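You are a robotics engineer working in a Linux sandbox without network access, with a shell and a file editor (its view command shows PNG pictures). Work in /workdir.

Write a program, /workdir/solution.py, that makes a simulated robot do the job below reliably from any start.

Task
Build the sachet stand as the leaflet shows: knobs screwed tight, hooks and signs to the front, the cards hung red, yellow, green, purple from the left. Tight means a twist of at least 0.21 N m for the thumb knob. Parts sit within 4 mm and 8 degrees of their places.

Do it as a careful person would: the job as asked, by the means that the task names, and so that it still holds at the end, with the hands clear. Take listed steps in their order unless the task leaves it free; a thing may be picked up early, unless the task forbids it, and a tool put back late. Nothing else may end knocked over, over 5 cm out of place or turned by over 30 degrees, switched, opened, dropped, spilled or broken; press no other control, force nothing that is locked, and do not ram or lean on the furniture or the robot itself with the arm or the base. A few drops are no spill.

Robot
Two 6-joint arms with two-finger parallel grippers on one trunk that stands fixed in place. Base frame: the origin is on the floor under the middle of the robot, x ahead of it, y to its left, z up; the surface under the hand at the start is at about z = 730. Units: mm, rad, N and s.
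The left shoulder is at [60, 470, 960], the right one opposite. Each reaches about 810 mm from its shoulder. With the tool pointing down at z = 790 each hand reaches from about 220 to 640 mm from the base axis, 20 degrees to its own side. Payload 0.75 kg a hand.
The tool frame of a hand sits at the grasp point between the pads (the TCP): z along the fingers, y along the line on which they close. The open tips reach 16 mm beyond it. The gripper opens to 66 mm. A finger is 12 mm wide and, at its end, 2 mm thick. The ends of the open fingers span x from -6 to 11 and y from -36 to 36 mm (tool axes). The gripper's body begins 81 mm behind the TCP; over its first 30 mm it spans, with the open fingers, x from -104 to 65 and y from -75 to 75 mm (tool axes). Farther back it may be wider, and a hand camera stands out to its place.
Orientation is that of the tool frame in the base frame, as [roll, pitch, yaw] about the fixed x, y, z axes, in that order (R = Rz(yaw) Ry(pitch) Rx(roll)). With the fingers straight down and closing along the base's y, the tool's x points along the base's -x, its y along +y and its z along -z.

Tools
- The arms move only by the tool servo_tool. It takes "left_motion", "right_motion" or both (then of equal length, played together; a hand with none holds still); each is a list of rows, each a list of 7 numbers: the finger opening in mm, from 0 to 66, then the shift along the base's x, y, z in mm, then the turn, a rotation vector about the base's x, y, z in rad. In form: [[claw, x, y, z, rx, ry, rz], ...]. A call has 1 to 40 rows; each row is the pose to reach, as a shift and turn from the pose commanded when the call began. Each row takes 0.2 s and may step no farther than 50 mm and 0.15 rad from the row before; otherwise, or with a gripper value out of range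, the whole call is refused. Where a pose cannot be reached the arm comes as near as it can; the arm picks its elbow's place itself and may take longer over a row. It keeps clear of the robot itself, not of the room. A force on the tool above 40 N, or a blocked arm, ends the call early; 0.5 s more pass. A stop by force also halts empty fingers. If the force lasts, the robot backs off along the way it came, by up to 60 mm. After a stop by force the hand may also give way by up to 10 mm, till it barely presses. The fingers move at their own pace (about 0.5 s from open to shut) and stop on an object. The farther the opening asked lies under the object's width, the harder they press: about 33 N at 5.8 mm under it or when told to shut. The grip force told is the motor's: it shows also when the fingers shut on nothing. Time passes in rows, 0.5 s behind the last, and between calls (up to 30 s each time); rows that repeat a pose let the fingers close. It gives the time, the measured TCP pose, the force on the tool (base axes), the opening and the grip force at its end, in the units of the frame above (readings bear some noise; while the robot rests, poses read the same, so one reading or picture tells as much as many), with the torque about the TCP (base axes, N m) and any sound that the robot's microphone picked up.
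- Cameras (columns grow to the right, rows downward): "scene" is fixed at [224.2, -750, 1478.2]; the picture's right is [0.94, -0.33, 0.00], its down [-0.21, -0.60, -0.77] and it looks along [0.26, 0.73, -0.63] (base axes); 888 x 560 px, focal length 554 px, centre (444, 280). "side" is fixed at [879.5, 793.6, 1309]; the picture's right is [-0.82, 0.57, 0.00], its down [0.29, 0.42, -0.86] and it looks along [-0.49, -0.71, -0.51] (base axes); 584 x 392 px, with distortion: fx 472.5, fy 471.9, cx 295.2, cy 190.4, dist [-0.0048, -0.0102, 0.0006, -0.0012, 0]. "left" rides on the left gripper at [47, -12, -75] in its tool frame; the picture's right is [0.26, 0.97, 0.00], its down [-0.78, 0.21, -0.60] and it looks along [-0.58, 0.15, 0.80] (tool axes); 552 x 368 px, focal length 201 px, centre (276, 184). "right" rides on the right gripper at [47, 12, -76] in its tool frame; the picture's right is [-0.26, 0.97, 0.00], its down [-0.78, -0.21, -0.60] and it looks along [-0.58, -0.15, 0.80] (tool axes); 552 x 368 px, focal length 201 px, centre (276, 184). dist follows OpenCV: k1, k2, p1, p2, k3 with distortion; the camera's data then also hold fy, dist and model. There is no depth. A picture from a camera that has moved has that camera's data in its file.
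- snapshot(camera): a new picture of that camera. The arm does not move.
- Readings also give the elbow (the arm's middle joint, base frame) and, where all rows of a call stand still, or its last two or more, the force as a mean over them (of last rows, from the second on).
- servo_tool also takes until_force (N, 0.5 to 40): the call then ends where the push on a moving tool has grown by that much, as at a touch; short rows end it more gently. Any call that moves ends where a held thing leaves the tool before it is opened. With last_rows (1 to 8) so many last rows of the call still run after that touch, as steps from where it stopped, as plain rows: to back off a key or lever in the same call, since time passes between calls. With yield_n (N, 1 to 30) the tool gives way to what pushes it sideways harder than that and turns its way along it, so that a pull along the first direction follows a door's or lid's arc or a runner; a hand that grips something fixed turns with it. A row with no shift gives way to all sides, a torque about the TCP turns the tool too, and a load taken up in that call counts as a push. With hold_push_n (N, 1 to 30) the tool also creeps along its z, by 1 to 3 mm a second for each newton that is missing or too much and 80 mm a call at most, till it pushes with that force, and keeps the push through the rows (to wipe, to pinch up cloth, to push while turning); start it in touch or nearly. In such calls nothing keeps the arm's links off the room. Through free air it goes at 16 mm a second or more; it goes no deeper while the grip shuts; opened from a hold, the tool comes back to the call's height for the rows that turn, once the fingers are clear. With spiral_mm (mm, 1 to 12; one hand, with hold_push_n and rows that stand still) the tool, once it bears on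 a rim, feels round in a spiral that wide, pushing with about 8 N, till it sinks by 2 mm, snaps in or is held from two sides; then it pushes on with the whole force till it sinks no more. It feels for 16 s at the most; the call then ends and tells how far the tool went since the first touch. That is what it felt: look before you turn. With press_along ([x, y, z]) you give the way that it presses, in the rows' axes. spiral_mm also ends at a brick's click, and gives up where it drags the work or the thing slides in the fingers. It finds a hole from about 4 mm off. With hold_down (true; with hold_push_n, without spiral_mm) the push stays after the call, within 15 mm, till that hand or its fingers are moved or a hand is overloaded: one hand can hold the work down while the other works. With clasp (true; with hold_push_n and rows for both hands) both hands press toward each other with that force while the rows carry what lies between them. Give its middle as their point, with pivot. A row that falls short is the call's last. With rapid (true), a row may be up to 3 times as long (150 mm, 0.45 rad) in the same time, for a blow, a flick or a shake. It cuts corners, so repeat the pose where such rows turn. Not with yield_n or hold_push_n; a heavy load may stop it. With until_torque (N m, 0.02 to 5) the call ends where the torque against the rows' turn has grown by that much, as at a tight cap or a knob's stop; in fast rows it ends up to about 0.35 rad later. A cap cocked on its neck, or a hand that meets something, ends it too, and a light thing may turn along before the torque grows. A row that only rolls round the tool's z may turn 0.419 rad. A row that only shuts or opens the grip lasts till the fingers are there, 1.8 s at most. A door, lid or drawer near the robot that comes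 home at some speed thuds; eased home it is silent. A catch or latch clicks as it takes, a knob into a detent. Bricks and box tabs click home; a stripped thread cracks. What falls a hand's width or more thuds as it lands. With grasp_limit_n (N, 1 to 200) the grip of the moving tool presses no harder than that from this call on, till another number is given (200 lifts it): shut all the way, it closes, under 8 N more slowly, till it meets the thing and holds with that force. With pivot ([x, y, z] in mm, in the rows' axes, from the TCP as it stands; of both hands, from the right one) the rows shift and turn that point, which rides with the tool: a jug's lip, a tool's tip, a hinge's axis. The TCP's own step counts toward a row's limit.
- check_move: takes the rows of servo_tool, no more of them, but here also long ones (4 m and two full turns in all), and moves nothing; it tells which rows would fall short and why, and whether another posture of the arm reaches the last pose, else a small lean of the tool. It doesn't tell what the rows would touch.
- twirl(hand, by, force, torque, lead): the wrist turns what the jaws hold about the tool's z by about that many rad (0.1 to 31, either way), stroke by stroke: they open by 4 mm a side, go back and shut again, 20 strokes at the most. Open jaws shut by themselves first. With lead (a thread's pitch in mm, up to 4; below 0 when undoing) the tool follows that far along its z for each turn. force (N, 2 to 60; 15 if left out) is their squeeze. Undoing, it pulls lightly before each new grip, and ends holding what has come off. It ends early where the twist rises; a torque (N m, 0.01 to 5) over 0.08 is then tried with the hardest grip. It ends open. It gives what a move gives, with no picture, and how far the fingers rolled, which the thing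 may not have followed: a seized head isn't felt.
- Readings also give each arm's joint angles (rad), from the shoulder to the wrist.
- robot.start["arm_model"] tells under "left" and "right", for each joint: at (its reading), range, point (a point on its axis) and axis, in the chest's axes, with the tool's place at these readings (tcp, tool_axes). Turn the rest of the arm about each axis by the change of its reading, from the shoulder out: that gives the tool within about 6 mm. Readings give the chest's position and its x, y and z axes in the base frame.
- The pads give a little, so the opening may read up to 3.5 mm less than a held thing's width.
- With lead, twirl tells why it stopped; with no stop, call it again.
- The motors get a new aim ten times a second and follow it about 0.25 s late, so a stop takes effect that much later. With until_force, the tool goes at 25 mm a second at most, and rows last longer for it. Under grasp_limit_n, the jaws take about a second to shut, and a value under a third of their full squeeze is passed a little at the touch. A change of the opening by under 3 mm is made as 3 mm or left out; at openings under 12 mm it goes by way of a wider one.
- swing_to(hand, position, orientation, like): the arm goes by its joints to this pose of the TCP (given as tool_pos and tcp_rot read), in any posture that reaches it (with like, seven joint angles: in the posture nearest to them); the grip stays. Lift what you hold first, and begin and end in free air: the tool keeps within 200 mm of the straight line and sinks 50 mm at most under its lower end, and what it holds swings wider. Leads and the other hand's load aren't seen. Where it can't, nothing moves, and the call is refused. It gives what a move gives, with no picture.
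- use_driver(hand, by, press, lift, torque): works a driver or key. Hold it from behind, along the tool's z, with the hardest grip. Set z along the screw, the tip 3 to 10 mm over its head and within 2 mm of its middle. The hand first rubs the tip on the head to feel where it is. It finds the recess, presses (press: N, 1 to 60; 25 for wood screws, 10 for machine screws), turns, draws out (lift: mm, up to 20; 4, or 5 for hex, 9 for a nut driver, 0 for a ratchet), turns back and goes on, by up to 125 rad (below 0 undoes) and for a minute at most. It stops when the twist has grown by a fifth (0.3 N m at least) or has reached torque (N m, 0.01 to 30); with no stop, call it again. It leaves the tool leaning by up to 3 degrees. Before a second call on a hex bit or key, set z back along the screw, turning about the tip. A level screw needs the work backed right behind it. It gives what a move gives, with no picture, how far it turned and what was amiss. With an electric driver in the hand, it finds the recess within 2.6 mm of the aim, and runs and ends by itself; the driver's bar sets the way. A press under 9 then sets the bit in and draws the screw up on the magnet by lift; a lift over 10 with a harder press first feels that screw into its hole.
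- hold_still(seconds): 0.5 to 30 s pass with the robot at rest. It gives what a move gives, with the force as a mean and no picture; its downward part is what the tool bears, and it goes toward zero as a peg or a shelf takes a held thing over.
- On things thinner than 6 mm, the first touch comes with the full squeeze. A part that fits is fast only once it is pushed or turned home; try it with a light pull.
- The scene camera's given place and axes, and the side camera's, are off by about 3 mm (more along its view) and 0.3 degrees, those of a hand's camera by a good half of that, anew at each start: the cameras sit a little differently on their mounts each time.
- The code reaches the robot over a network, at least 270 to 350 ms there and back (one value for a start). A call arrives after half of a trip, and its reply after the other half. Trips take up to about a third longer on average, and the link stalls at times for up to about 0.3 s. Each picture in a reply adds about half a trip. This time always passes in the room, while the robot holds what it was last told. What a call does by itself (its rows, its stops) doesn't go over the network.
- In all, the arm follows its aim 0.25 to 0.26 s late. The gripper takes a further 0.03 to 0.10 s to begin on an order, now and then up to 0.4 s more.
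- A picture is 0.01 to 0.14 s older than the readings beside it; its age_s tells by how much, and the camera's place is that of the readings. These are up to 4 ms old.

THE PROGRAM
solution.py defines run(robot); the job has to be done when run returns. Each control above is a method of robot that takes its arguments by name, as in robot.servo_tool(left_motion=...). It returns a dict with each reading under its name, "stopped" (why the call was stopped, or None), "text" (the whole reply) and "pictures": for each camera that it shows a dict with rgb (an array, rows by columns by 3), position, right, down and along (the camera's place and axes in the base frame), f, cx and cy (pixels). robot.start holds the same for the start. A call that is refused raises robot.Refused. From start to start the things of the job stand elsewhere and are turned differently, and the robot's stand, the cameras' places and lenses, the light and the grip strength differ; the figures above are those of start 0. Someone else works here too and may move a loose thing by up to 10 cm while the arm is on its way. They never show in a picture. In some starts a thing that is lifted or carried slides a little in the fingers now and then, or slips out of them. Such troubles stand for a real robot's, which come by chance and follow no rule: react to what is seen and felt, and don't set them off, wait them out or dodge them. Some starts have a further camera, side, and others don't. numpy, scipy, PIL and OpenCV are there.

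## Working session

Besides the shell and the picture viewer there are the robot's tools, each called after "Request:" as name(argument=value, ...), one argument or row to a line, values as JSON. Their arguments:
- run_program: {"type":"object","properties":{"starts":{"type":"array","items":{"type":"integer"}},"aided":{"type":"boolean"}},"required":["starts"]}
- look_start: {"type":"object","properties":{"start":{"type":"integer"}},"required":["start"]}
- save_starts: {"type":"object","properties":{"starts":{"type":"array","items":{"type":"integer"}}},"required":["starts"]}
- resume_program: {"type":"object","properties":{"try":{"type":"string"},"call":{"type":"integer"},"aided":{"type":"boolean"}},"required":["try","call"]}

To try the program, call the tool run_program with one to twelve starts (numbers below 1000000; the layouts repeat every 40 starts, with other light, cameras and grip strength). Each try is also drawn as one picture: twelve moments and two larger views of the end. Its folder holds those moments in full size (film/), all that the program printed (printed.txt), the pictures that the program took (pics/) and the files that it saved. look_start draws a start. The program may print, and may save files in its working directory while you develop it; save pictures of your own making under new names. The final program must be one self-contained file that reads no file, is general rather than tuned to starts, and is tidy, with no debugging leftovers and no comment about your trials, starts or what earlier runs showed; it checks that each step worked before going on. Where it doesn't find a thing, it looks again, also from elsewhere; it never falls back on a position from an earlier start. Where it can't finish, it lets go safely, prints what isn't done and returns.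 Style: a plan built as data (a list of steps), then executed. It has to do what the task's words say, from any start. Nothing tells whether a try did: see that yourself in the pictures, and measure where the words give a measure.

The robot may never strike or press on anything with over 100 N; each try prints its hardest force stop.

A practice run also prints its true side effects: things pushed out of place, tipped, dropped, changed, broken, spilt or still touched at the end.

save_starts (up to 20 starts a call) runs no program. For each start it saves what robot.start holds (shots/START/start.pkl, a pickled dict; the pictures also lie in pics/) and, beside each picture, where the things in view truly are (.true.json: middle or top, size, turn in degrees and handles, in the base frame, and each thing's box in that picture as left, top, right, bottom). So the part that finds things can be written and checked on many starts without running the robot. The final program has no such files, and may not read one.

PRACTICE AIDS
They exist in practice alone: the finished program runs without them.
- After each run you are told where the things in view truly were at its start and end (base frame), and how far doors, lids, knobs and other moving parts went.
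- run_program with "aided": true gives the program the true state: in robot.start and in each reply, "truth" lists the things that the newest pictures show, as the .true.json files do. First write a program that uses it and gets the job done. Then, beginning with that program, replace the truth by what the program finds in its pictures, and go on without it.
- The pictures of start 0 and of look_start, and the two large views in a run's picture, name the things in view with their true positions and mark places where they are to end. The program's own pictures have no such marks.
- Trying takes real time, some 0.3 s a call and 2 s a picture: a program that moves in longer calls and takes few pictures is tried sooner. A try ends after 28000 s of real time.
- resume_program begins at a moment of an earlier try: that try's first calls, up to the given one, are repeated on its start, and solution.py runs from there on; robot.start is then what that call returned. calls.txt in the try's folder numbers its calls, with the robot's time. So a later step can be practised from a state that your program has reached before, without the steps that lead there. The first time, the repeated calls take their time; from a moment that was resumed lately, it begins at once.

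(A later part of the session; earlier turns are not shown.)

```bash
cd /workdir && cat src/k_foot.py src/d_parts.py dev/log.py G
```

```text
# ---------------------------------------------------------------- bringing the foot within reach

GYRATION, STRIDE, SOCKET_GRIP = 155.0, 25.0, 34.0
LEANS = np.array([[0, 0], [1, 0], [-1, 0], [0, 1], [0, -1]]) * np.sin(rad(30))
HOLDS = [(hand, np.array(socket, float), lean) for hand in HANDS for socket in SOCKETS for lean in LEANS]


def turned(vectors, yaw):
    c, s = np.cos(yaw), np.sin(yaw)
    return np.stack([c * vectors[..., 0] - s * vectors[..., 1], s * vectors[..., 0] + c * vectors[..., 1]], -1)


def dragged(states, sockets, shifts):
    """Where the foot (x, y, yaw) gets to when one of its sockets is pulled over the table like a pin."""
    lever = turned(sockets, states[:, 2])
    swing = (lever[:, 0] * shifts[:, 1] - lever[:, 1] * shifts[:, 0]) / (GYRATION ** 2 + (lever ** 2).sum(1))
    return np.c_[states[:, :2] + lever + shifts - turned(lever, swing), wrap(states[:, 2] + swing)]


def room_on_table(states, outlines):
    """The distance from the foot to the nearest of some rectangles, each given by its four corners."""
    own = states[:, None, :2] + turned(rectangle(0, 0, 304, 124)[None], states[:, None, 2])
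    room = np.full(len(states), np.inf)
    for outline in outlines:
        sides = np.broadcast_to(unit(np.diff(outline[:3], axis=0)), (len(states), 2, 2))
        axes = np.concatenate([sides, unit(np.diff(own[:, :3], axis=1))], 1).transpose(0, 2, 1)
        a, b = own @ axes, outline @ axes
        room = np.minimum(room, np.maximum(a.min(1) - b.max(1), b.min(1) - a.max(1)).max(1))
    return room


def drag_plan(start, held, toll, graspable, arrived):
    """The cheapest row of (hold, foot state) to a good place; changes of grip and tight spots cost extra."""
    sockets = np.array([HOLDS[h][1] for h in range(len(HOLDS))])
    strides = STRIDE * ring(0, 0, 1, 12)
    seen = np.zeros((len(HOLDS), 90, 90, 90), bool)
    waiting = {}

    def queue(cost, states, hold, parents):
        waiting.setdefault(cost, []).append(np.c_[states, hold, parents])

    for hold in range(len(HOLDS)):
        queue(0 if hold == held else 8, start[None], [hold], [-1])
    reached, regripped = np.zeros((0, 5)), np.zeros(seen.shape[1:], bool)
    while waiting:
        cost = min(waiting)
        nodes = np.vstack(waiting.pop(cost))
        cells = np.floor(nodes[:, :3] / [15, 15, rad(4)]).astype(int) % 90
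        keys, index = np.unique(np.ravel_multi_index((nodes[:, 3].astype(int), *cells.T), seen.shape), return_index=True)
        index = index[~seen.ravel()[keys]]
        index = index[graspable(nodes[index, :3], nodes[index, 3].astype(int))]
        tolls = toll(nodes[index, :3])
        index, tolls = index[tolls >= 0], tolls[tolls >= 0]
        nodes, cells, numbers = nodes[index], cells[index], len(reached) + np.arange(len(index))
        hold = nodes[:, 3].astype(int)
        seen[(hold, *cells.T)] = True
        reached = np.vstack([reached, nodes])
        misfit = arrived(nodes[:, :3])
        if len(nodes) and misfit.min() < 1:
            path, number = [], numbers[misfit.argmin()]
            while number >= 0:
                path.insert(0, (int(reached[number, 3]), reached[number, :3]))
                number = int(reached[number, 4])
            return path
        for extra in set(tolls):
            each = np.repeat(np.flatnonzero(tolls == extra), len(strides))
            moved = dragged(nodes[each, :3], sockets[hold[each]], np.resize(strides, (len(each), 2)))
            queue(cost + 1 + extra, moved, hold[each], numbers[each])
        fresh = np.flatnonzero(~regripped[tuple(cells.T)])
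        regripped[tuple(cells.T)] = True
        for other in range(len(HOLDS) if len(fresh) else 0):
            queue(cost + 8 + bool(HOLDS[other][2].any()), nodes[fresh, :3], np.full(len(fresh), other), numbers[fresh])
    return None


class FootWork(Hands):
    def foot_state(self):
        T = self.pose("foot")
        return np.array([T[0, 3], T[1, 3], yaw_of(T)])

    def outlines(self):
        """What the foot must not run into on the table."""
        lying = [n for n in self.things() if "tray" in n or n != "foot" and self.estimate.frames[n].parent is None]
        return [corners(placed(self.pose(n), SHAPES[n].boxes[:1]))[0, [0, 4, 6, 2], :2] for n in lying]

    def awkwardness(self, states):
        """How ill a place suits the stand: it should face the robot, near the table's edge, each stud in a hand's reach."""
        studs = states[:, None, :2] + turned(np.array(SOCKETS, float)[None], states[:, None, 2])
        reach = np.min([norm(studs - shoulder(hand)[:2], axis=2) for hand in HANDS], 0).max(1)
        yaw = wrap(states[:, 2] + np.pi / 2)
        overhang = self.edge + 152 * np.abs(np.sin(yaw)) + 62 * np.cos(yaw) - states[:, 0]
        cost = (states[:, 0] - self.edge) + 0.4 * np.abs(states[:, 1]) + 2 * np.abs(deg(yaw)) + 4 * np.maximum(reach - 540, 0)
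        hooks = np.array([self.pose(n)[:2, 3] for n in self.things() if "hook" in n])
        cost += np.maximum(95 - (np.abs(studs[:, :, None] - hooks) * [0.7, 1]).max(3).min((1, 2)), 0)
        return cost + 4 * np.maximum(np.maximum(overhang, TRUNK_FRONT + 102 - states[:, 0]), 0) + 4 * np.maximum(6 - room_on_table(states, self.outlines()), 0)

    def least_awkwardness(self):
        x, y, yaw = np.meshgrid(self.edge + np.arange(64, 130, 6), np.arange(-300, 200, 5), rad(np.arange(-114, -65, 3)))
        return self.awkwardness(np.c_[x.ravel(), y.ravel(), yaw.ravel()]).min()

    def socket_grips(self, hold):
        _, socket, lean = HOLDS[hold]
        approach = np.r_[lean, -np.sqrt(1 - lean @ lean)]
        return [grip_at(np.r_[socket, SOCKET_GRIP], closing, approach) for closing in (X, -X, Y, -Y) if closing @ approach == 0]

    def plan_drag(self, enough, barred, held, nudge):
        start, outlines = self.foot_state(), self.outlines()
        least = min(-nudge, room_on_table(start[None], outlines)[0] - 0.5)
        back = max(start[0] + 152 * abs(np.cos(start[2])) + 62 * abs(np.sin(start[2])) + 1, self.fixed[1, 0, 0] - self.fixed[1, 4, 0] - 10)
        tall = np.array([self.pose(n)[:2, 3] for n in self.things() if "card" in n or "post" in n])
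        shoulders, sockets, leans = (np.array(v) for v in zip(*[(shoulder(h), s, lean) for h, s, lean in HOLDS]))

        def toll(states):
            depth, room = 152 * np.abs(np.cos(states[:, 2])) + 62 * np.abs(np.sin(states[:, 2])), room_on_table(states, outlines)
            inside = (states[:, 0] > np.minimum(self.edge + 40 + 0.2 * depth, start[0] - 1)) & (states[:, 0] + depth < back)
            return np.where(inside & (room > least), np.array([14, 5, 1, 0])[np.digitize(room, [-3, 3, 10])], -1)

        def graspable(states, hold):
            point, lean = states[:, :2] + turned(sockets[hold], states[:, 2]), turned(leans[hold], states[:, 2])
            clear = norm((point - 95 * lean)[:, None] - tall, axis=2).min(1, initial=999) > 95
            clear &= point[:, 0] > TRUNK_FRONT + 62 + 55 * norm(lean, axis=1) + 200 * np.maximum(lean[:, 0], 0)
            for bad, state in barred:
                clear &= (hold != bad) | (norm(states[:, :2] - state[:2], axis=1) + 150 * np.abs(wrap(states[:, 2] - state[2])) > 22)
            return clear & (norm(point - 205 * lean - shoulders[hold, :2], axis=1) < 580)

        return drag_plan(start, held, toll, graspable, lambda states: self.awkwardness(states) / enough)

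    def stroke(self, hand, grip, states):
        """Readings that carry a gripped socket through as many of these foot states as the arm can."""
        arm, obstacles, path = self.arms[hand], self.obstacles(hand, ["foot", OTHER[hand]]), []
        for x, y, yaw in states:
            q = arm.solve(flat(x, y, TABLE, yaw) @ grip)
            if joint_room(q) < 0.03 or path and np.abs(q - path[-1]).max() > 0.7 or self.clearance(hand, [q], obstacles, 46)[0] < 9:
                break
            path.append(q)
        return path

    def leave_socket(self, hand):
        self.rest(hand)
        self.fingers(hand, 52)
        self.back_off(hand)
        self.estimate.loosen("foot", spread(1, 0, 0, 0.5))
        self.look(hand, self.near("foot", 450))

    def bring_foot(self):
        """Drags the heavy foot by its sockets to the station, a short way at a time."""
        enough, hold, grip, barred, plan = self.least_awkwardness() + 22, None, None, [], None
        for attempt in range(60):
            now = self.foot_state()
            if not plan or len(plan) == 1 or norm(now[:2] - plan[0][1][:2]) + 150 * abs(wrap(now[2] - plan[0][1][2])) > 14:
                plan = self.plan_drag(enough + attempt, barred, hold, 8) or self.plan_drag(enough + attempt + 40, barred, hold, 18)
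            if plan is None:
                raise Trouble("there is no way to bring the foot within reach")
            while len(plan) > 1 and plan[0][0] != plan[1][0]:
                plan.pop(0)
            states = [now] + [state for _, state in takewhile(lambda node: node[0] == plan[0][0], plan[1:])]
            if hold is not None and (len(plan) == 1 or plan[0][0] != hold or len(self.stroke(HOLDS[hold][0], grip, states)) < 2):
                self.leave_socket(HOLDS[hold][0])
                hold = None
            if len(plan) == 1:
                return
            hand, socket, _ = HOLDS[plan[0][0]]
            if hold is None:
                grip = max(self.socket_grips(plan[0][0]), key=lambda g: self.stroke_merit(hand, g, states))
                feasible = len(self.stroke(hand, grip, states))
                if feasible < min(3, len(states)):
                    barred, plan = barred + [(plan[0][0], states[feasible])], None
                    continue
                self.park(OTHER[hand])
                self.reach_for(hand, "foot", grip, 52)
                if not 27 < self.fingers(hand, 0) < 36:
                    raise Lost("foot", "is not between the fingers")
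                hold = plan[0][0]
            count = min(6, len(self.stroke(hand, grip, states)))
            plan = plan[max(count - 1, 0):]
            if count < 2 or self.pull(hand, socket, grip, states[:count]) < 8:
                barred, plan = barred + [(hold, states[1])], None
        raise Trouble("the foot did not get within reach")

    def stroke_merit(self, hand, grip, states):
        path = self.stroke(hand, grip, states)
        return len(path) - 0.1 * max((abs(q[5]) for q in path), default=0)

    def pull(self, hand, socket, grip, states):
        """The foot holds the arm back, so the arm aims a little beyond; a stop by force only ends the stroke early."""
        arm, start = self.arms[hand], apply(self.arms[hand].true_pose(), PAD)
        poses = [flat(x, y, TABLE, yaw) @ grip for x, y, yaw in states]
        poses.append(shifted(poses[-1], 9 * unit(poses[-1][:3, 3] - poses[-2][:3, 3])))
        self.urge(hand, [arm.solve(between(a, b, share)) for a, b in zip(poses, poses[1:]) for share in (0.5, 1)])
        pad = apply(arm.true_pose(), PAD)
        yaw = states[np.argmin([norm(apply(T, PAD) - pad) for T in poses[:-1]])][2]
        self.estimate.put("foot", None, flat(*(pad[:2] - turned(socket, yaw)), TABLE, yaw), spread(0.5, 0.05, 0.1))
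        self.estimate.loosen("foot", spread(5, 0, 0, 6), pose((*socket, 0)))
        self.look(hand, ["foot"])
        self.look("scene", ["foot"])
        return norm(pad - start)


# ---------------------------------------------------------------- the things of the job; each one's front faces its own -y

UPRIGHT = pose(R=Rx(np.pi / 2))
SOCKETS = [(-135, 30), (135, 30)]
PLATE_TOP, SOCKET_TOP, HOLDER_TOP, HOLDER_Y = 6.0, 50.0, 18.5, -47.0
POST_LENGTH, STUD_TOP, BAR_THICKNESS = 200.0, 226.0, 14.0
HOOK_HOLES, HOOK_Y, SLOT_Y = (-93, -31, 31, 93), -7.0, 10.0
WIRE = np.array([[0, -7, 10], [0, -54, 10.3], [0, -68.5, 15.5]])
CARD_HOLE = np.array([[-8, 122], [8, 122], [8, 132.3], [0, 140.6], [-8, 132.3]])
COLOURS = ("red", "yellow", "green", "purple")


def lattice(xs, ys, zs):
    return np.array([(x, y, z) for x in xs for y in ys for z in zs], float)


def foot_shape():
    shape = Shape().box((0, 0, PLATE_TOP / 2), (304, 124, PLATE_TOP), "blue")
    shape.paint(lattice((-135, -70, 70, 135), (-45, -5), [PLATE_TOP]), Z, "blue").paint(lattice((-60, 0, 60), [45], [PLATE_TOP]), Z, "blue")
    shape.paint(lattice((-30, 0, 30), [HOLDER_Y], [HOLDER_TOP]), Z, "dark")
    for x, y in SOCKETS:
        shape.prism(rectangle(x, y, 31, 31), PLATE_TOP, SOCKET_TOP, "blue", skip="b", weight=0.5)
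        shape.loop(rectangle(x, y, 21, 21), SOCKET_TOP, "any", inside=False, weight=0.5)
    shape.prism(rectangle(0, HOLDER_Y, 89, 18), PLATE_TOP, HOLDER_TOP, "dark")
    return shape.loop(rectangle(0, HOLDER_Y, 71, 5), HOLDER_TOP, "dark", weight=0.4)


def bar_shape():
    shape = Shape().box((0, 0, BAR_THICKNESS / 2), (298, 34, BAR_THICKNESS), "any")
    shape.paint(lattice((-114, -62, 0, 62, 114), [-5], [BAR_THICKNESS]), Z, "white").paint(lattice((-112, 112), [9], [BAR_THICKNESS]), Z, "white")
    shape.paint(lattice((-90, -30, 30, 90), [-17], [7]), -Y, "red")
    for x, _ in SOCKETS:
        shape.loop(ring(x, 0, 4.6), BAR_THICKNESS, "white", inside=False)
    for x in HOOK_HOLES:
        shape.loop(rectangle(x, HOOK_Y, 8.3, 8.3), BAR_THICKNESS, "white", inside=False)
    shape.loop(rectangle(0, SLOT_Y, 150.8, 4.6), BAR_THICKNESS, "white", inside=False)
    return shape.loop(rectangle(0, 7, 220, 6), 17, "red", UPRIGHT)


def post_shape():
    shape = Shape().box((0, 0, POST_LENGTH / 2), (20, 20, POST_LENGTH), "any")
    for side in (X, Y, -X, -Y):
        shape.paint(lattice([0], [0], (20, 60, 100, 140, 180)) + 10 * side, side, "steel")
    return shape.rod((0, 0, POST_LENGTH), (0, 0, STUD_TOP), 4).loop(ring(0, 0, 3.8, 10), STUD_TOP, "any")


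def hook_shape():
    shape = Shape().box((0, 0, 9), (14, 14, 18), "dark").box((0, 0, -6), (7, 7, 12), "any", weight=0.5)
    shape.rod(WIRE[0], WIRE[1], 2).rod(WIRE[1], WIRE[2], 2).paint(np.linspace((0, -16, 10), WIRE[1], 5), 0 * Z, "steel")
    shape.paint(lattice((-3, 3), (-3, 3), [18]), Z, "dark")
    for side in (X, Y, -X):
        shape.paint(lattice([0], [0], (5, 13)) + 7 * side, side, "dark")
    return shape.edge(WIRE[2] - 1.5 * X, WIRE[2] + 1.5 * X, 9 * Y, 9 * Y, "any")


def knob_shape():
    shape = Shape().prism(ring(0, 0, 15, 8, np.pi / 8), 4.5, 16, "dark").prism(ring(0, 0, 8, 8), 0, 4.5, None)
    shape.paint(np.c_[ring(0, 0, 3, 4), [16] * 4], Z, "red").paint(np.c_[ring(0, 0, 11, 6), [16] * 6], Z, "dark")
    return shape.loop(ring(0, 0, 7), 16, "red")


def card_shape(colour):
    shape = Shape().box((0, 0, 75), (42, 1.5, 150), colour)
    for side in (Y, -Y):
        shape.paint(lattice((-14, 14), [0], (45, 75, 105, 120, 140)) + 0.75 * side, side, colour)
    return shape.loop(CARD_HOLE, 0, colour, UPRIGHT, inside=False)


def sign_shape(width, height):
    return Shape().box((0, 0, height / 2), (width, 4, height), "any")


def tray_shape(middle, racks):
    shape = Shape().box((*middle, 4), (260, 300, 8), "wood")
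    shape.paint(lattice((-115, -40, 40, 115), (-135, -60, 60, 135), [8]) + (*middle, 0), Z, "wood")
    for x, y, width, depth, top in racks:
        shape.prism(rectangle(x, y, width, depth), 8, top, "wood", skip="b", weight=0.35)
    return shape


SHAPES = {
    "edge": Shape().edge(-450 * Y, 450 * Y, 50 * X, 50 * X, "any"),
    "foot": foot_shape(), "bar": bar_shape(), "plate": sign_shape(70, 52), "header": sign_shape(150, 62),
    "left tray": tray_shape((15, -110), [(0, 0, 108.5, 38, 43), (44, -155, 174, 26, 22)]),
    "right tray": tray_shape((0, 20), [(0, 125, 253, 27, 38), (0, 0, 169, 22, 22), (0, -90, 88.5, 22, 22)]),
    **{f"post {i}": post_shape() for i in (1, 2)}, **{f"knob {i}": knob_shape() for i in (1, 2)},
    **{f"hook {i}": hook_shape() for i in (1, 2, 3, 4)}, **{f"{c} card": card_shape(c) for c in COLOURS}}


# ---------------------------------------------------------------- the room that an arm takes

FINGER = [((-3, 9), (0, 3), (2, 16)), ((-9, 12), (0, 8), (-16, 2)), ((-16, 17), (1, 15), (-36, -16)),
          ((-23, 31), (3, 24), (-62, -36)), ((-22, 22), (3, 25), (-80, -62))]
FINGER_OUTLINES = [
    [(-3, 0, 16), (10, 0, 16), (-3, 3, 16), (10, 3, 16), (-24, 4, -56), (-24, 22, -56), (19, 4, -40), (20, 20, -40),
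     (21, 24, -62), (21, 4, -62)],
    [(x, y, z) for x, z in [(18, -40), (27, -46), (31, -52), (31.5, -57), (28, -61), (20, -62)] for y in (4, 23)],
    [(x, y, z) for x in (-22, 21.5) for y in (4, 25) for z in (-58, -78)]]
FINGER_EDGES = [((9.7, 2.2, 12.8), (17.7, 16.6, -24.9), (-8, -2, -2)), ((8, -0.4, 15), (-1, -0.6, 14.4), (0, 2, -10)),
                ((-2, -0.1, 9.4), (-18.9, 4.3, -39.6), (8, 3, 0))]
GRIPPER_BODY = boxes_from([((-22, 22), (-75, 75), (-102, -80)), ((20, 66), (-25, 25), (-102, -73)),
                           ((-105, -20), (-24, 24), (-138, -98)), ((-45, 38), (-32, 32), (-225, -102))])
UPPER_ARM_BOXES = boxes_from([((-30, 30), (-40, 40), (0, 300)), ((-30, 90), (-40, 40), (270, 335))])
FOREARM_BOXES = boxes_from([((-30, 30), (-35, 35), (0, 300))])
TRUNK_FRONT = 178.0
BEAM = Shape().prism(rectangle(TRUNK_FRONT - 219, 0, 438, 1220), 780, 834, None)
TRUNK = np.concatenate([BEAM.boxes, boxes_from([((-240, -170), (-35, 35), (834, 1700))])])


def gripper_boxes(gap):
    fingers = [(x, [s * (gap / 2 + v) for v in y], z) for s in (-1, 1) for x, y, z in FINGER]
    return np.concatenate([boxes_from(fingers), GRIPPER_BODY])


def fingers_shape(gap):
    shape = Shape()
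    for mirror in ([1, -1, 1], [1, 1, 1]):
        for a, b, face in np.array(FINGER_EDGES):
            shape.edge((a + gap / 2 * Y) * mirror, (b + gap / 2 * Y) * mirror, face * mirror, face * mirror, "dark")
    return shape
# ======== dev logging for the whole job
from itertools import groupby
def trace(name,after):
    f=getattr(Job,name)
    def g(s,*a,**k):
        r=f(s,*a,**k); after(s,r,*a,**k); return r
    setattr(Job,name,g)
def st(c,h,t):
    a=c.arms[h]; say(t,show(a.true_pose()),'gap %.1f sq %.0f'%(a.gap,a.squeeze),'F',a.force.round())
def table(c,edge):
    trays=np.array([corners(placed(c.pose(n),SHAPES[n].boxes[:1]))[0] for n in ('left tray','right tray')]); back,middle=trays[...,0].max(),trays[...,1].mean(); c.edge=edge
    c.fixed=np.concatenate([TABLE_TOP,boxes_from([((back+40,1200),(middle-280,middle+280),(TABLE,1020)),((back+170,1200),(-1500,1500),(TABLE,1500)),((edge,1200),(-1500,trays[...,1].min()-70),(TABLE,930)),((edge,1200),(trays[...,1].max()+260,1500),(TABLE,1100))])])
fl=lambda v:' '.join('%.1f'%x for x in v)
def sstate(c,h,seat):
    name=c.arms[h].held; C=c.estimate.doubt(name,seat.on,seat.corner)
    return '[%s | %s] sd %s Fz %.0f'%(fl(c.offset(name,seat)-seat.depth*Z),fl(deg(rotvec((inv(seat.frame(c.estimate))@c.pose(name))[:3,:3]))),fl(np.sqrt(np.diag(C)[:3])),c.arms[h].force[2])
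KEYS={'post':'square post','hook':'display hook','knob':'thumb knob','bar':'cross bar','plate':'sachet price plate','header':'spice header','foot':'sachet stand foot','red':'chilli sachet card','yellow':'turmeric sachet card','green':'mint sachet card','purple':'masala sachet card'}
def truth_of(c,name):
    key=KEYS.get(name.split()[0])
    if key not in TRUTH: return ''
    m=apply(c.pose(name),middle_of(name)); t=min(TRUTH[key],key=lambda t:norm(np.array(t['centre'])-m))
    return 'est %s y%.0f t%.0f truth d%s y%d t%d'%(m.round(),deg(yaw_of(c.pose(name))),angle_between(c.pose(name)[:3,2],Z),(np.array(t['centre'])-m).round(),t['yaw'],t['tilt'])
trace('plan_drag',lambda c,p,*a: say('foot',show(c.pose('foot')),p and [(k,len(list(v))-1) for k,v in groupby(x[0] for x in p)]))
trace('pull',lambda c,r,hand,socket,grip,states: st(c,hand,'pulled %.0f'%r))
for nm in ('hover','feel_in','push_home'): trace(nm,lambda c,r,h,seat,*a,nm=nm,**k: say(nm,sstate(c,h,seat)))
trace('take',lambda c,r,h,name,*a,**k: st(c,h,'took '+name))
trace('lift',lambda c,r,h,*a,**k: st(c,h,'lifted'))
trace('hang',lambda c,r,h,seat: say('hung',sstate(c,h,seat)))
trace('way_for',lambda c,r,name,*a,**k: say('  way',name,round(r[0],1),r[1] and [(h,n,int(angle_between(KINDS[kind_of(name)].grips[n].pose[:3,2],-Z)),s.on,int(s.place[0,3])) for h,n,s in r[1]]))
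trace('let_go',lambda c,r,h,seat,*a: say('seated',c.errand.name,fl(c.offset(c.errand.name,seat)),truth_of(c,c.errand.name)))
trace('roll',lambda c,r,h,ang,**k: say('  roll %.0f q6 %.0f twist %.2f'%(deg(ang),deg(c.arms[h].q[5]),c.arms[h].twist)))
trace('refind',lambda c,r,name: say('REFOUND',name,c.estimate.frames[name].parent,truth_of(c,name)))
trace('survey',lambda c,r: [say('  found',n,c.estimate.frames[n].parent,truth_of(c,n)) for n in c.things() if 'tray' not in n]+[say('edge %.0f'%c.edge)])
_ev=Job.evidence; _sus=Job.suspect; _ver=Job.verify; _dec=Job.decide; _judge=Job.judge; LAST={}
def ev_(s,*a):
    LAST['ev']=r=_ev(s,*a); return r
def sus_(s,picture,name,*a):
    t=np.trace(s.estimate.P); _sus(s,picture,name,*a)
    if np.trace(s.estimate.P)>t+1e-6: say('SHIFTED',name)
def ver_(s,hand,name,*a):
    T=s.pose(name)
    try: _ver(s,hand,name,*a)
    finally: say('  verify',name,'%.1f'%LAST.get('ev',0),'moved',fl(difference(T,s.pose(name))[0]),truth_of(s,name))
def judge_(s,*a):
    v=_judge(s,*a); LAST.setdefault('J',[]).append(v); return v
def dec_(s,name,*a):
    LAST['J']=J=[]; r=_dec(s,name,*a); J.sort(key=lambda v:-v.sum()); say('  decide',name,r[1],len(J),*[v.round(1) for v in J[:2]]); return r
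Job.evidence,Job.suspect,Job.verify,Job.decide,Job.judge=ev_,sus_,ver_,dec_,judge_
_print=print
def print(*a,**k):
    if 'file' not in k and 'flush' not in k and SAVE[0]: say('!!',*a)
    else: _print(*a,**k)
def go_on(c,first,last=99):
    import traceback
    for i,step in list(enumerate(PLAN))[first:last]:
        say('==',i,step.title)
        try: ok=c.carry_out(step)
        except Exception: say('CRASH',traceback.format_exc()[-900:]); ok=False
        if not ok: _print('failed at',i,step.title); return
        dump(c,'s%02d.pkl'%i)
    _print('done; cpu %.0f'%time.process_time())
def resume(robot,run,start,tag):
    import glob
    d='/workdir/runs/%03d_start%d'%(run,start)
    return load((glob.glob(f'{d}/{tag}.pkl')+sorted(glob.glob(f'{d}/o/{tag}_*.pkl')))[0],Spy(robot))
def run(robot):
    go_on(Job(Spy(robot)),0)
#!/bin/bash
# G run start [from-call] [lines]: log without looks
awk -v f=${3:-0} '{c=$1; gsub(/\[/,"",c); if (c+0>=f || $0 !~ /^\[/) print}' /workdir/runs/$(printf %03d $1)_start$2/log.txt | grep -v "  look \|  roll \|  found \|  way " | head -${4:-60} | cut -c1-${5:-170}
```

```bash
cd /workdir && cat src/f_estimate.py dev/x2.py dev/core.py | cut -c1-220
```

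```text
# ---------------------------------------------------------------- the estimate of where everything is

def spread(shift, tilt, lift=None, spin=None):
    """Standard deviations of a pose (mm and degrees): along and about x and y, then along and about z."""
    lift, spin = shift if lift is None else lift, tilt if spin is None else spin
    return np.array([shift, shift, lift, rad(tilt), rad(tilt), rad(spin)])


@dataclass
class Frame:
    parent: str
    columns: slice
    base: np.ndarray
    shape: Shape = None
    shown: bool = True


@dataclass
class Sighting:
    """The edge samples of one thing that a picture can show."""
    name: str
    points: np.ndarray
    tangents: np.ndarray
    sides: np.ndarray
    outline: np.ndarray
    materials: np.ndarray
    weights: np.ndarray
    edges: np.ndarray

    def only(self, index):
        return Sighting(self.name, *(column[index] for column in list(vars(self).values())[1:]))


def facing(picture, name, shape, T):
    """A shape's edge samples, three pixels apart, that stand out when it has this pose in the camera's frame."""
    S = shape.samples
    points, tangents = apply(T, S[:, :3]), S[:, 3:6] @ T[:3, :3].T
    bulge = unit(np.cross(tangents, points)) * S[:, 13:14]
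    points = points + bulge
    pixels = picture.project(points)
    along = picture.project(points + tangents) - pixels
    normals = unit(along[:, ::-1] * [1, -1])
    widths = [((picture.project(points + 0.02 * (S[:, k:k + 3] @ T[:3, :3].T - 2 * bulge)) - pixels) * normals).sum(1) * 50
              for k in (6, 9)]
    narrow, wide = np.sort(np.abs(widths), 0)
    outline = (widths[0] * widths[1] > 0) | (narrow < 0.3)
    keep = np.diff(np.floor(np.cumsum(np.minimum(norm(along, axis=1) / 3, 1))), prepend=0) > 0
    return Sighting(name, apply(inv(T), points), S[:, 3:6], np.sign(widths[0] + widths[1]), outline, S[:, 12].astype(int),
                    S[:, 14], S[:, 15].astype(int)).only(keep & np.where(outline, wide > 1.0, narrow > 3.0))


@dataclass
class Fit:
    """What a picture says: the correction, what remains unsure, and the share of each thing's edges that was found."""
    step: np.ndarray = None
    shrink: np.ndarray = None
    surprise: float = 0.0
    support: dict = field(default_factory=dict)
    counts: dict = field(default_factory=dict)

    @property
    def share(self):
        return sum(self.support[n] * c for n, c in self.counts.items()) / max(1, sum(self.counts.values()))

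    @property
    def merit(self):
        return self.share - 0.002 * self.surprise ** 2


class Estimate:
    """A tree of frames with one joint covariance, corrected by fitting the things' edges to pictures."""

    def __init__(self):
        self.frames, self.arms = {}, {}
        self.P = np.zeros((0, 0))
        self.random = np.random.default_rng(0)

    def grow(self, sigma):
        n = len(self.P)
        self.P = np.pad(self.P, (0, len(sigma)))
        self.P[n:, n:] = np.diag(np.square(sigma))
        return slice(n, n + len(sigma))

    def put(self, name, parent, base, sigma, shape=None):
        """Sets a frame down afresh, forgetting what was known about it."""
        if name not in self.frames:
            self.frames[name] = Frame(parent, self.grow(sigma), base.copy(), shape)
            return
        frame = self.frames[name]
        frame.parent, frame.base, frame.shape, frame.shown = parent, base.copy(), shape or frame.shape, True
        self.P[frame.columns] = self.P[:, frame.columns] = 0
        self.loosen(name, sigma)

    def loosen(self, name, sigma, about=np.eye(4)):
        """Adds doubt about a frame, given in the axes of another pose in that frame."""
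        c, A = self.frames[name].columns, adjoint(about)
        self.P[c, c] += A @ np.diag(np.square(sigma)) @ A.T

    def pose(self, name, step=None):
        if name is None:
            return np.eye(4)
        if name in self.arms:
            return self.arms[name].true_pose(step)
        frame = self.frames[name]
        T = self.pose(frame.parent, step) @ frame.base
        return T if step is None else T @ pose(step[frame.columns][:3], turn(step[frame.columns][3:]))

    def relative(self, name, to):
        return inv(self.pose(to)) @ self.pose(name)

    def twists(self, name):
        """How each unknown moves a frame, as twists in the base frame."""
        S = np.zeros((6, len(self.P)))
        while name is not None:
            if name in self.arms:
                S[:, self.arms[name].columns] = self.arms[name].twists()
                break
            S[:, self.frames[name].columns] = adjoint(self.pose(name))
            name = self.frames[name].parent
        return S

    def doubt(self, name, to, at=(0, 0, 0)):
        """The covariance of a frame's point and turn against another frame, in base axes."""
        A = adjoint(pose(-apply(self.pose(name), at))) @ (self.twists(name) - self.twists(to))
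        return A @ self.P @ A.T

    def attach(self, name, parent):
        """From now on the frame rides on another parent."""
        frame = self.frames[name]
        A = np.eye(len(self.P))
        A[frame.columns] = adjoint(inv(self.pose(name))) @ (self.twists(name) - self.twists(parent))
        frame.base, frame.parent = self.relative(name, parent), parent
        self.P = A @ self.P @ A.T

    def ride(self, name, camera):
        """A thing that was just found in a picture shares that camera's doubt, but for its height and its tilt."""
        c, A = self.frames[name].columns, np.eye(len(self.P))
        T, eye, S = self.pose(name), self.pose(camera)[:3, 3], self.twists(camera)
        move, ray = S[:3] + np.cross(S[3:].T, T[:3, 3]).T, T[:3, 3] - eye
        level = np.vstack([move - np.outer(ray / ray[2], move[2]), np.outer(Z, S[5])])
        A[c] += adjoint(pose(R=T[:3, :3].T)) @ level
        self.P = A @ self.P @ A.T

    def save(self):
        return self.P.copy(), {n: replace(f) for n, f in self.frames.items()}, [arm.errors.copy() for arm in self.arms.values()]

    def restore(self, saved):
        self.P, self.frames = saved[0].copy(), {n: replace(f) for n, f in saved[1].items()}
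        for arm, errors in zip(self.arms.values(), saved[2]):
            arm.errors = errors.copy()

    def accept(self, fit):
        for frame in self.frames.values():
            frame.base = frame.base @ pose(fit.step[frame.columns][:3], turn(fit.step[frame.columns][3:]))
        for arm in self.arms.values():
            arm.errors += fit.step[arm.columns]
        self.P = self.P - fit.shrink
        self.P = (self.P + self.P.T) / 2

    def observe(self, A, misfit, sigma):
        """Takes in a direct measurement: A times the unknowns equals the misfit."""
        gain = self.P @ A.T @ np.linalg.inv(A @ self.P @ A.T + np.diag(np.square(sigma)))
        self.accept(Fit(gain @ misfit, gain @ A @ self.P))

    def visible(self, picture, name, points, step=None, skin=0.25):
        """Which of a thing's points lie in the picture, hidden neither by an arm nor by a thing; and their pixels."""
        eye = self.pose(picture.name, step)
        points = apply(inv(eye) @ self.pose(name, step), points)
        pixels = picture.project(points)
        index = np.flatnonzero((points[:, 2] > 12) & np.all((pixels > 4) & (pixels < picture.size - 5), 1))
        cells = np.round(pixels[index]).astype(int)
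        index = index[picture.blocked[cells[:, 1], cells[:, 0]] == 0]
        index = index[~hidden(eye[:3, 3], apply(eye, points[index]), BEAM.solids)]
        for other, frame in self.frames.items():
            if frame.shape and frame.shown and frame.shape.solids and len(index):
                back = inv(self.pose(other, step)) @ eye
                index = index[~hidden(back[:3, 3], apply(back, points[index]), frame.shape.solids, skin)]
        return index, pixels[index]

    def sighting(self, picture, name, step=None):
        s = facing(picture, name, self.frames[name].shape, inv(self.pose(picture.name, step)) @ self.pose(name, step))
        return s.only(self.visible(picture, name, s.points, step)[0])

    def likeness(self, picture, name, step=None):
        """For each of a thing's spots that the picture shows, how much it has the colour that it should."""
        spots = self.frames[name].shape.turned_to((inv(self.pose(name, step)) @ self.pose(picture.name, step))[:3, 3])
        index, pixels = self.visible(picture, name, spots[:, :3], step, 2.1)
        return np.array([sample(picture.material(MATERIALS[int(m)]), pixel[None])[0] for m, pixel in zip(spots[index, 6], pixels)])

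    def project(self, picture, sightings, step, moves):
        """Pixels, inward normals, depths and the pixels' derivatives for all samples."""
        eye, out = inv(self.pose(picture.name, step)), []
        for s in sightings:
            T = eye @ self.pose(s.name, step)
            p = apply(T, s.points)
            pixels = picture.project(p)
            normals = unit((picture.project(p + s.tangents @ T[:3, :3].T) - pixels)[:, ::-1] * [1, -1]) * s.sides[:, None]
            move = moves[s.name]
            dp = move[:3] + np.cross(move[3:].T, p[:, None, :]).transpose(0, 2, 1)
            depth = np.maximum(p[:, 2], 5)[:, None, None]
            out.append((pixels, normals, depth.ravel(), picture.f / depth * (dp[:, :2] - p[:, :2, None] / depth * dp[:, 2:])))
        return [np.concatenate(column) for column in zip(*out)]

    def fit(self, picture, names, effort=1.0):
        """Searches the picture, as widely as the doubt asks, for the things' edges. Changes nothing."""
        sightings = [s for s in (self.sighting(picture, n) for n in names) if len(s.points)]
        if sum(len(s.points) for s in sightings) < 8:
            return Fit(np.zeros(len(self.P)), 0 * self.P, 0.0, dict.fromkeys(names, 0.0), dict.fromkeys(names, 0))
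        own, back = self.twists(picture.name), adjoint(inv(self.pose(picture.name)))
        A = {n: back @ (self.twists(n) - own) for n in names}
        stack = np.vstack([a * np.repeat([1, 100], 3)[:, None] for a in A.values()])
        values, vectors = np.linalg.eigh(stack @ self.P @ stack.T)
        gain = self.P @ stack.T @ (vectors[:, values > 1e-4] / np.sqrt(values[values > 1e-4]))
        moves = {n: a @ gain for n, a in A.items()}
        guesses = self.search(picture, sightings, gain, moves, effort)
        fits = [self.refine(picture, names, gain, moves, z) for z in guesses]
        return max(fits, key=lambda fit: fit.merit)

    def search(self, picture, sightings, gain, moves, effort):
        """A coarse search by distance to like edges; gives the best few distinct guesses."""
        size = gain.shape[1]
        pixels, normals, _, J = self.project(picture, sightings, None, moves)
        materials = np.concatenate([s.materials for s in sightings])
        weights = np.concatenate([s.weights * np.where(s.outline, 1, 0.4) for s in sightings])
        some = self.random.permutation(len(pixels))[:260]
        pixels, normals, J, materials, weights = (a[some] for a in (pixels, normals, J, materials, weights))
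        across = np.einsum("ni,nik->nk", normals, J)
        values, axes = np.linalg.eigh(across.T @ across / len(some))
        reach = np.sqrt(np.maximum(values, 0))
        if size == 0 or reach.max() < 0.8:
            return [np.zeros(size)]
        axes, reach = axes[:, reach > 0.25], reach[reach > 0.25]
        bins = np.round(np.arctan2(normals[:, 1], normals[:, 0]) * DIRECTIONS / (2 * np.pi)).astype(int) % DIRECTIONS
        keys, layer = np.unique(np.c_[materials, bins], axis=0, return_inverse=True)
        layers = np.stack([picture.edge_distance(MATERIALS[m], b) for m, b in keys])
        layers = np.pad(np.where(picture.blocked > 0, 254, np.minimum(layers, 250)), ((0, 0), (1, 1), (1, 1)), constant_values=254)
        (width, height), layer = picture.size + 2, layer.ravel()
        slopes = (J @ axes).astype(np.float32)

        def score(zs, scale):
            z = zs.astype(np.float32)
            u = np.clip(pixels[:, 0] + 1.5 + z @ slopes[:, 0].T, 0, width - 1).astype(np.int32)
            v = np.clip(pixels[:, 1] + 1.5 + z @ slopes[:, 1].T, 0, height - 1).astype(np.int32)
            table = np.exp(-0.5 * (np.arange(256) / 4 / scale) ** 2).astype(np.float32)
            table[254] = 0.25
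            return table[layers.ravel()[(layer * height + v) * width + u]] @ weights / weights.sum() - 0.004 * (zs ** 2).sum(1)

        def leaders(zs, scores, apart, most):
            chosen, order = [], np.argsort(-scores)[:400]
            while len(order) and len(chosen) < most:
                chosen.append(order[0])
                order = order[norm((zs[order] - zs[order[0]]) * reach, axis=1) > apart]
            return zs[chosen], scores[chosen]

        scale = float(np.clip(norm(reach) / 3.5, 1.5, 9))
        count = int(effort * np.clip(150 * np.prod(np.maximum(1.6 * reach / scale, 1)), 300, 5000))
        zs = np.vstack([np.zeros(len(reach)), 1.35 * self.random.standard_normal((count, len(reach)))])
        zs, scores = leaders(zs, score(zs, scale), scale, 24)
        while True:
            for shrink in (0.9, 0.5):
                jumps = self.random.standard_normal((len(zs), 36, len(reach))) * np.minimum(shrink * scale / reach, 0.7)
                jumps[:, 0] = 0
                tries = zs[:, None] + jumps
                scores = score(tries.reshape(-1, len(reach)), scale).reshape(len(zs), -1)
                zs, scores = tries[np.arange(len(zs)), scores.argmax(1)], scores.max(1)
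            if scale <= 1.5:
                break
            zs, scores = leaders(zs, scores, 0.7 * scale, max(8, len(zs) * 2 // 3))
            scale = max(1.5, scale * 0.62)
        zs, scores = leaders(zs, scores, 2.0, 3)
        return [axes @ z for z, s in zip(zs, scores) if s > scores[0] - 0.08]

    @staticmethod
    def match(picture, pixels, normals, materials, scale):
        """For each sample, the offset along its normal to the likeliest edge, and how clear that edge is."""
        span = int(2 * min(2.5 * scale, 8)) + 3
        offsets = np.arange(-span - 2, span + 3) / 2
        line = pixels[:, None] + offsets[:, None] * normals[:, None]
        sideways = (normals[:, ::-1] * [1, -1])[:, None]
        tones = sum(sample(picture.tone, line + k * sideways) for k in (-2.2, -0.75, 0.75, 2.2)) / 4
        strength = norm(tones[:, 3:-1] - tones[:, 1:-3], axis=2) + norm(tones[:, 4:] - tones[:, :-4], axis=2) / 2
        offsets, line = offsets[2:-2], line[:, 2:-2]
        likeness = np.ones_like(strength)
        for m in set(materials) - {0}:
            rows = materials == m
            near = picture.material(MATERIALS[m])
            likeness[rows] = np.maximum(*(sample(near, line[rows] + k * normals[rows, None]) for k in (1.5, 3.0)))
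        before, peak, after = strength[:, :-2], strength[:, 1:-1], strength[:, 2:]
        clear = ramp(peak, 0.008 + 0.55 * picture.noise, 0.03 + 1.6 * picture.noise) * (0.3 + 0.7 * likeness[:, 1:-1])
        clear *= (peak >= before) & (peak > after)
        merit = clear * np.sqrt(peak) * np.exp(-0.5 * (offsets[1:-1] / (1.3 * scale)) ** 2)
        best = np.arange(len(pixels)), merit.argmax(1)
        curve = np.minimum(before[best] - 2 * peak[best] + after[best], -1e-9)
        return offsets[1:-1][best[1]] + np.clip(0.25 * (before[best] - after[best]) / curve, -0.25, 0.25), clear[best]

    def refine(self, picture, names, gain, moves, z):
        """Gauss-Newton on the edges found near the guess."""
        size = len(z)
        sightings = [self.sighting(picture, n, gain @ z) for n in names]
        counts = {s.name: len(s.points) for s in sightings}
        if sum(counts.values()) < 8:
            return Fit(0 * gain @ z, 0 * self.P, 0.0, dict.fromkeys(names, 0.0), counts)
        materials, trust = (np.concatenate([getattr(s, k) for s in sightings]) for k in ("materials", "weights"))
        owner = np.repeat(np.arange(len(names)), list(counts.values()))
        edge = np.unique(owner * 1000 + np.concatenate([s.edges for s in sightings]), return_inverse=True)[1]
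        for scale in (2.5, 1.8, 1.3, 1.0, 0.9):
            pixels, normals, depth, J = self.project(picture, sightings, gain @ z, moves)
            offsets, clear = self.match(picture, pixels, normals, materials, scale)
            J = np.einsum("ni,nik->nk", normals, J)
            bias = 0.3 ** 2 + (0.22 * picture.f / depth) ** 2
            width = np.sqrt((0.8 * scale) ** 2 + bias)
            change = np.zeros(size)
            for _ in range(3):
                rest = offsets - J @ change
                good = clear / (1 + (rest / width) ** 2) ** 2
                w = trust * good / (0.5 ** 2 + 0.5 * bias * np.bincount(edge, good)[edge])
                H = np.eye(size) + (J * w[:, None]).T @ J
                change = np.linalg.solve(H, J.T @ (w * offsets) - z)
            z = z + change
        found = (np.abs(offsets - J @ change) < 1.2 * width) * np.minimum(1.5 * clear, 1)
        support = {n: float(found[owner == i] @ trust[owner == i] / max(trust[owner == i].sum(), 1e-9)) for i, n in enumerate(names)}
        return Fit(gain @ z, gain @ (np.eye(size) - np.linalg.inv(H)) @ gain.T, float(norm(z)), support, counts)
def st(c,h,t):
    a=c.arms[h]; say(t,show(a.true_pose()),'gap %.1f sq %.0f'%(a.gap,a.squeeze),'F',a.force,'c-q',deg(inverse(h,a.command)-a.q-a.lead(a.q)))
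def begin(robot):
    robot=Spy(robot); c=Job(robot); from_truth(c)
    for cam,d in robot.start['pictures'].items():
        c.look(cam,[n for n in c.things() if cam in HANDS or 'hook' not in n],c.picture(cam,d))
    return c
def best_grip(c,h,name,grips,gap):
    a=c.arms[h]; out=[]
    for G in grips:
        q=a.solve(c.pose(name)@G)
        if joint_room(q)>0.1: out.append((min(joint_room(q),.4)+c.clearance(h,[q],c.obstacles(h,[name]),gap)[0]/50-.05*abs(q[5]),G))
    return max(out,key=lambda x:x[0])[1]
def table(c,edge):
    c.edge=edge; back=max(corners(placed(c.pose(n),SHAPES[n].boxes[:1]))[0,:,0].max() for n in ('left tray','right tray'))
    c.fixed=boxes_from([((edge,1200),(-1500,1500),(TABLE-60,TABLE)),((back+40,1200),(-450,350),(TABLE,1020))])
def trace(name,after):
    f=getattr(Job,name)
    def g(s,*a,**k):
        r=f(s,*a,**k); after(s,r,*a,**k); return r
    setattr(Job,name,g)
from itertools import groupby
trace('plan_drag',lambda c,p,*a: say('foot',show(c.pose('foot')),p and [(k,len(list(v))-1) for k,v in groupby(x[0] for x in p)]))
trace('pull',lambda c,r,hand,socket,grip,states: (say('wanted',states[-1][:2],deg(states[-1][2])), st(c,hand,'pulled')))
def resume(robot,run,tag='end'):
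    import glob
    d=glob.glob('/workdir/runs/%03d_*'%run)[0]
    f=(glob.glob(f'{d}/{tag}.pkl')+sorted(glob.glob(f'{d}/o/{tag}_*.pkl')))[0]
    c=load(f,Spy(robot))
    for a in c.arms.values():
        if a.friction.shape[1]==2:
            a.friction, a.friction_doubt = USUAL_FRICTION.copy(), np.array([np.diag(d ** 2) for d in FRICTION_DOUBT]); a.doubt_sag(0 if a.in_step else 1)
    return c
def finish(c,name='end'):
    c.call('hold_still',seconds=.5); dump(c,name+'.pkl'); say('saved',name)
def rel(c,name,to,seat,t=''):
    D=inv(seat)@c.estimate.relative(name,to); C=c.estimate.doubt(name,to); s=np.sqrt(np.diag(C))
    say(t,name,'off',D[:3,3].round(1),deg(rotvec(D[:3,:3])).round(1),'sd',s[:3].round(1),deg(s[3:]).round(1))
def choose(c,h,name,grips,poses,gap,ign=()):
    obs=c.obstacles(h,[name,OTHER[h],*ign]); sc=[k+sum(c.strain(h,P@G,gap,obs) for P in poses) for k,G in grips]
    say('grip scores',np.round(sc,1)); return grips[int(np.argmin(sc))][1]
def leaned(point,closing,leans,w=.1):
    out=[]
    for s in (1,-1):
        for l in leans: out.append((w*abs(l),grip_at(np.array(point,float),s*closing,turn(rad(l)*closing)@-Z)))
    return out
_follow=Cell.follow
JL=[False]
def follow_(s,hand,path,**k):
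    a=s.arms[hand]; q0=a.q.copy(); f0=np.c_[a.lead(path[-1]),a.lead(path[-1],1)-a.lead(path[-1])]; cm=a.commands(path); r=_follow(s,hand,path,**k)
    if SAVE[0]: pickle.dump((hand,q0,path[-1],cm[0][-1],cm[1],a.q,True,a.in_step,len(path)),open('moves.pkl','ab'))
    if JL[0]:
        f=lambda v:' '.join('%5.2f'%x if abs(x)<9.9 else '%5.0f'%x for x in deg(v))
        say('want',f(path[-1]-q0),'| miss',f(a.q-path[-1]),'| ctr',f(f0[:,0]),'| play',f(f0[:,1]))
    return r
Cell.follow=follow_
def sstate(c,h,seat):
    name=c.arms[h].held; C=c.estimate.doubt(name,seat.on,seat.corner)
    f=lambda v:' '.join('%.1f'%x for x in v)
    return '[%s | %s] sd %s Fz %.0f'%(f(c.offset(name,seat)-seat.depth*Z),f(deg(rotvec((inv(seat.frame(c.estimate))@c.pose(name))[:3,:3]))),f(np.sqrt(np.diag(C)[:3])),c.arms[h].force[2])
for nm in ('hover','feel_in','push_home'): trace(nm,lambda c,r,h,seat,*a,nm=nm,**k: say(nm,sstate(c,h,seat)))
trace('take',lambda c,r,h,name,*a,**k: st(c,h,'took '+name))
def trial(c,h,seat,off,hover=5):
    if c.sunk(h,seat)>-4: c.lift(h,c.sunk(h,seat))
    c.hover(h,seat,hover,None,off); c.feel_in(h,seat); say('TRIAL',off,'IN' if c.press_in(h,seat) else 'out')
PLATE=Seat('foot',pose((0,HOLDER_Y,8)),10.5,(35,0,0),(3,0),(2.5,0),(6,0),(0,6))
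def choose2(c,h,name,grips,places,gap,lift=0):
    obs=c.obstacles(h,[OTHER[h]]); obs2=c.obstacles(h,[OTHER[h],name]); best=[]
    for k,G in grips:
        s=k+c.strain(h,c.pose(name)@G,gap,obs)
        if s<np.inf: best+=[(s+c.strain(h,P@G,gap,obs2)+.5*c.strain(h,shifted(P,lift*Z)@G,gap,obs2),i,G) for i,P in enumerate(places)]
    best.sort(key=lambda b:b[0]); say('grips',[(round(float(b[0]),1),b[1],int(angle_between(b[2][:3,2],-Z)),int(b[2][2,3])) for b in best[:5]]); return best[0][1:]

_urge=Cell.urge
def urge_(s,hand,path,extra=0.0):
    a=s.arms[hand]; T0=a.true_pose(); W=a.pose_at(path[-1]); r=_urge(s,hand,path,extra)
    if JL[0]: say('urge want',difference(T0,W)[0].round(1),'got',difference(T0,a.true_pose())[0].round(1),deg(difference(W,a.true_pose())[1]).round(1),'F',a.force.round())
    return r
Cell.urge=urge_


trace('way_for',lambda c,r,name,*a,**k: say('way',name,round(r[0],1),[(h,n,int(angle_between(KINDS[kind_of(name)].grips[n][1][:3,2],-Z)),s.on,s.place[:2,3].round()) for h,n,s in r[1]]))
def truth_of(c,name):
    key={'post':'square post','hook':'display hook','knob':'thumb knob','bar':'cross bar','plate':'sachet price plate','header':'spice header','foot':'sachet stand foot'}.get(name.split()[0]) or {'red':'chilli','yellow':
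    if key not in TRUTH: return None
    b=corners(SHAPES[name].boxes).reshape(-1,3); m=apply(c.pose(name),(b.min(0)+b.max(0))/2)
    t=min(TRUTH[key],key=lambda t:norm(np.array(t['centre'])-m)); return 'truth %s yaw %d tilt %d est %s'%(t['centre'],t['yaw'],t['tilt'],m.round(1))
trace('bring',lambda c,seat,name,*a,**k: (rel(c,name,seat.on,seat.place,'DONE'),say(truth_of(c,name))))
trace('roll',lambda c,r,h,ang,**k: say('roll %.0f q6 %.0f twist %.2f'%(deg(ang),deg(c.arms[h].q[5]),c.arms[h].twist)))
import glob as _g
exec(compile(''.join(open(f).read() for f in sorted(_g.glob('/workdir/src/[a-z]_*.py')))+'\n'+open('/workdir/dev/hooks.py').read(),'core','exec'))
SAVE[0]=False
def grid(ims,cols,out):
    h=max(i.shape[0] for i in ims); w=max(i.shape[1] for i in ims); M=np.zeros((-(-len(ims)//cols)*h,cols*w,3),np.uint8)
    for k,i in enumerate(ims): M[k//cols*h:k//cols*h+i.shape[0],k%cols*w:k%cols*w+i.shape[1]]=i
    cv2.imwrite(out,M)
def label(im,t): cv2.putText(im,t,(3,14),0,0.5,(0,255,255),1); return im
def rundir(n): return _g.glob('/workdir/runs/%03d_*'%n)[0]
def replay(n,tag):
    d=rundir(n); c=load(_g.glob(f'{d}/o/{tag}*.pkl')[0]); x=c.extra
    f=_g.glob(f"{d}/pics/{x['call']:03d}_{x['camera']}.png")[0]
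    data=dict(x['data'],rgb=cv2.imread(f)[:,:,::-1].copy())
    return c,c.picture(x['camera'],data),x['names']
```

```bash
cd /workdir && grep -n "==\|!!\|SHIFTED\|<" runs/040_start25/log.txt | cut -c1-170 | head -70
```

```text
1:[0 0] == 0 find the parts
33:[20 56] == 1 bring the foot within reach
66:[74 162] == 2 put the price plate into its holder
85:[105 224] == 3 stand the right post in its socket
106:[137 303] == 4 stand the left post in its socket
130:[175 381] SHIFTED post 1
135:[185 394] SHIFTED post 1
145:[193 414] == 5 lay the cross bar on the posts
167:[224 472] SHIFTED bar
175:[231 482] == 6 set the right knob on its stud
207:[270 570]   <servo_tool> row 13 (right hand): the force on the tool passed its limit at 40 N (the readings are from after the stop)
208:[270 570] !! set the right knob on its stud: the right arm was stopped: stopped in row 13 (right hand): the force on the tool passed its limit at 40 N (the readings a
209:[274 575]   <servo_tool> row 5 (right hand): the force on the tool passed its limit at 60 N (the readings are from after the stop)
210:[274 575] !! set the right knob on its stud: the right arm was stopped: stopped in row 5 (right hand): the force on the tool passed its limit at 60 N (the readings ar
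211:[278 581]   <servo_tool> row 10 (right hand): the force on the tool passed its limit at 40 N (the readings are from after the stop)
212:[278 581] !! set the right knob on its stud: the right arm was stopped: stopped in row 10 (right hand): the force on the tool passed its limit at 40 N (the readings a
260:[363 726] !! set the right knob on its stud: the knob 1 does not go in
310:[459 889] !! set the right knob on its stud: the knob 1 does not go in
362:[558 1060] !! set the right knob on its stud: the knob 1 does not go in
417:[646 1220] !! set the right knob on its stud: the knob 1 does not go in
465:[724 1354] !! set the right knob on its stud: the knob 1 does not go in
```

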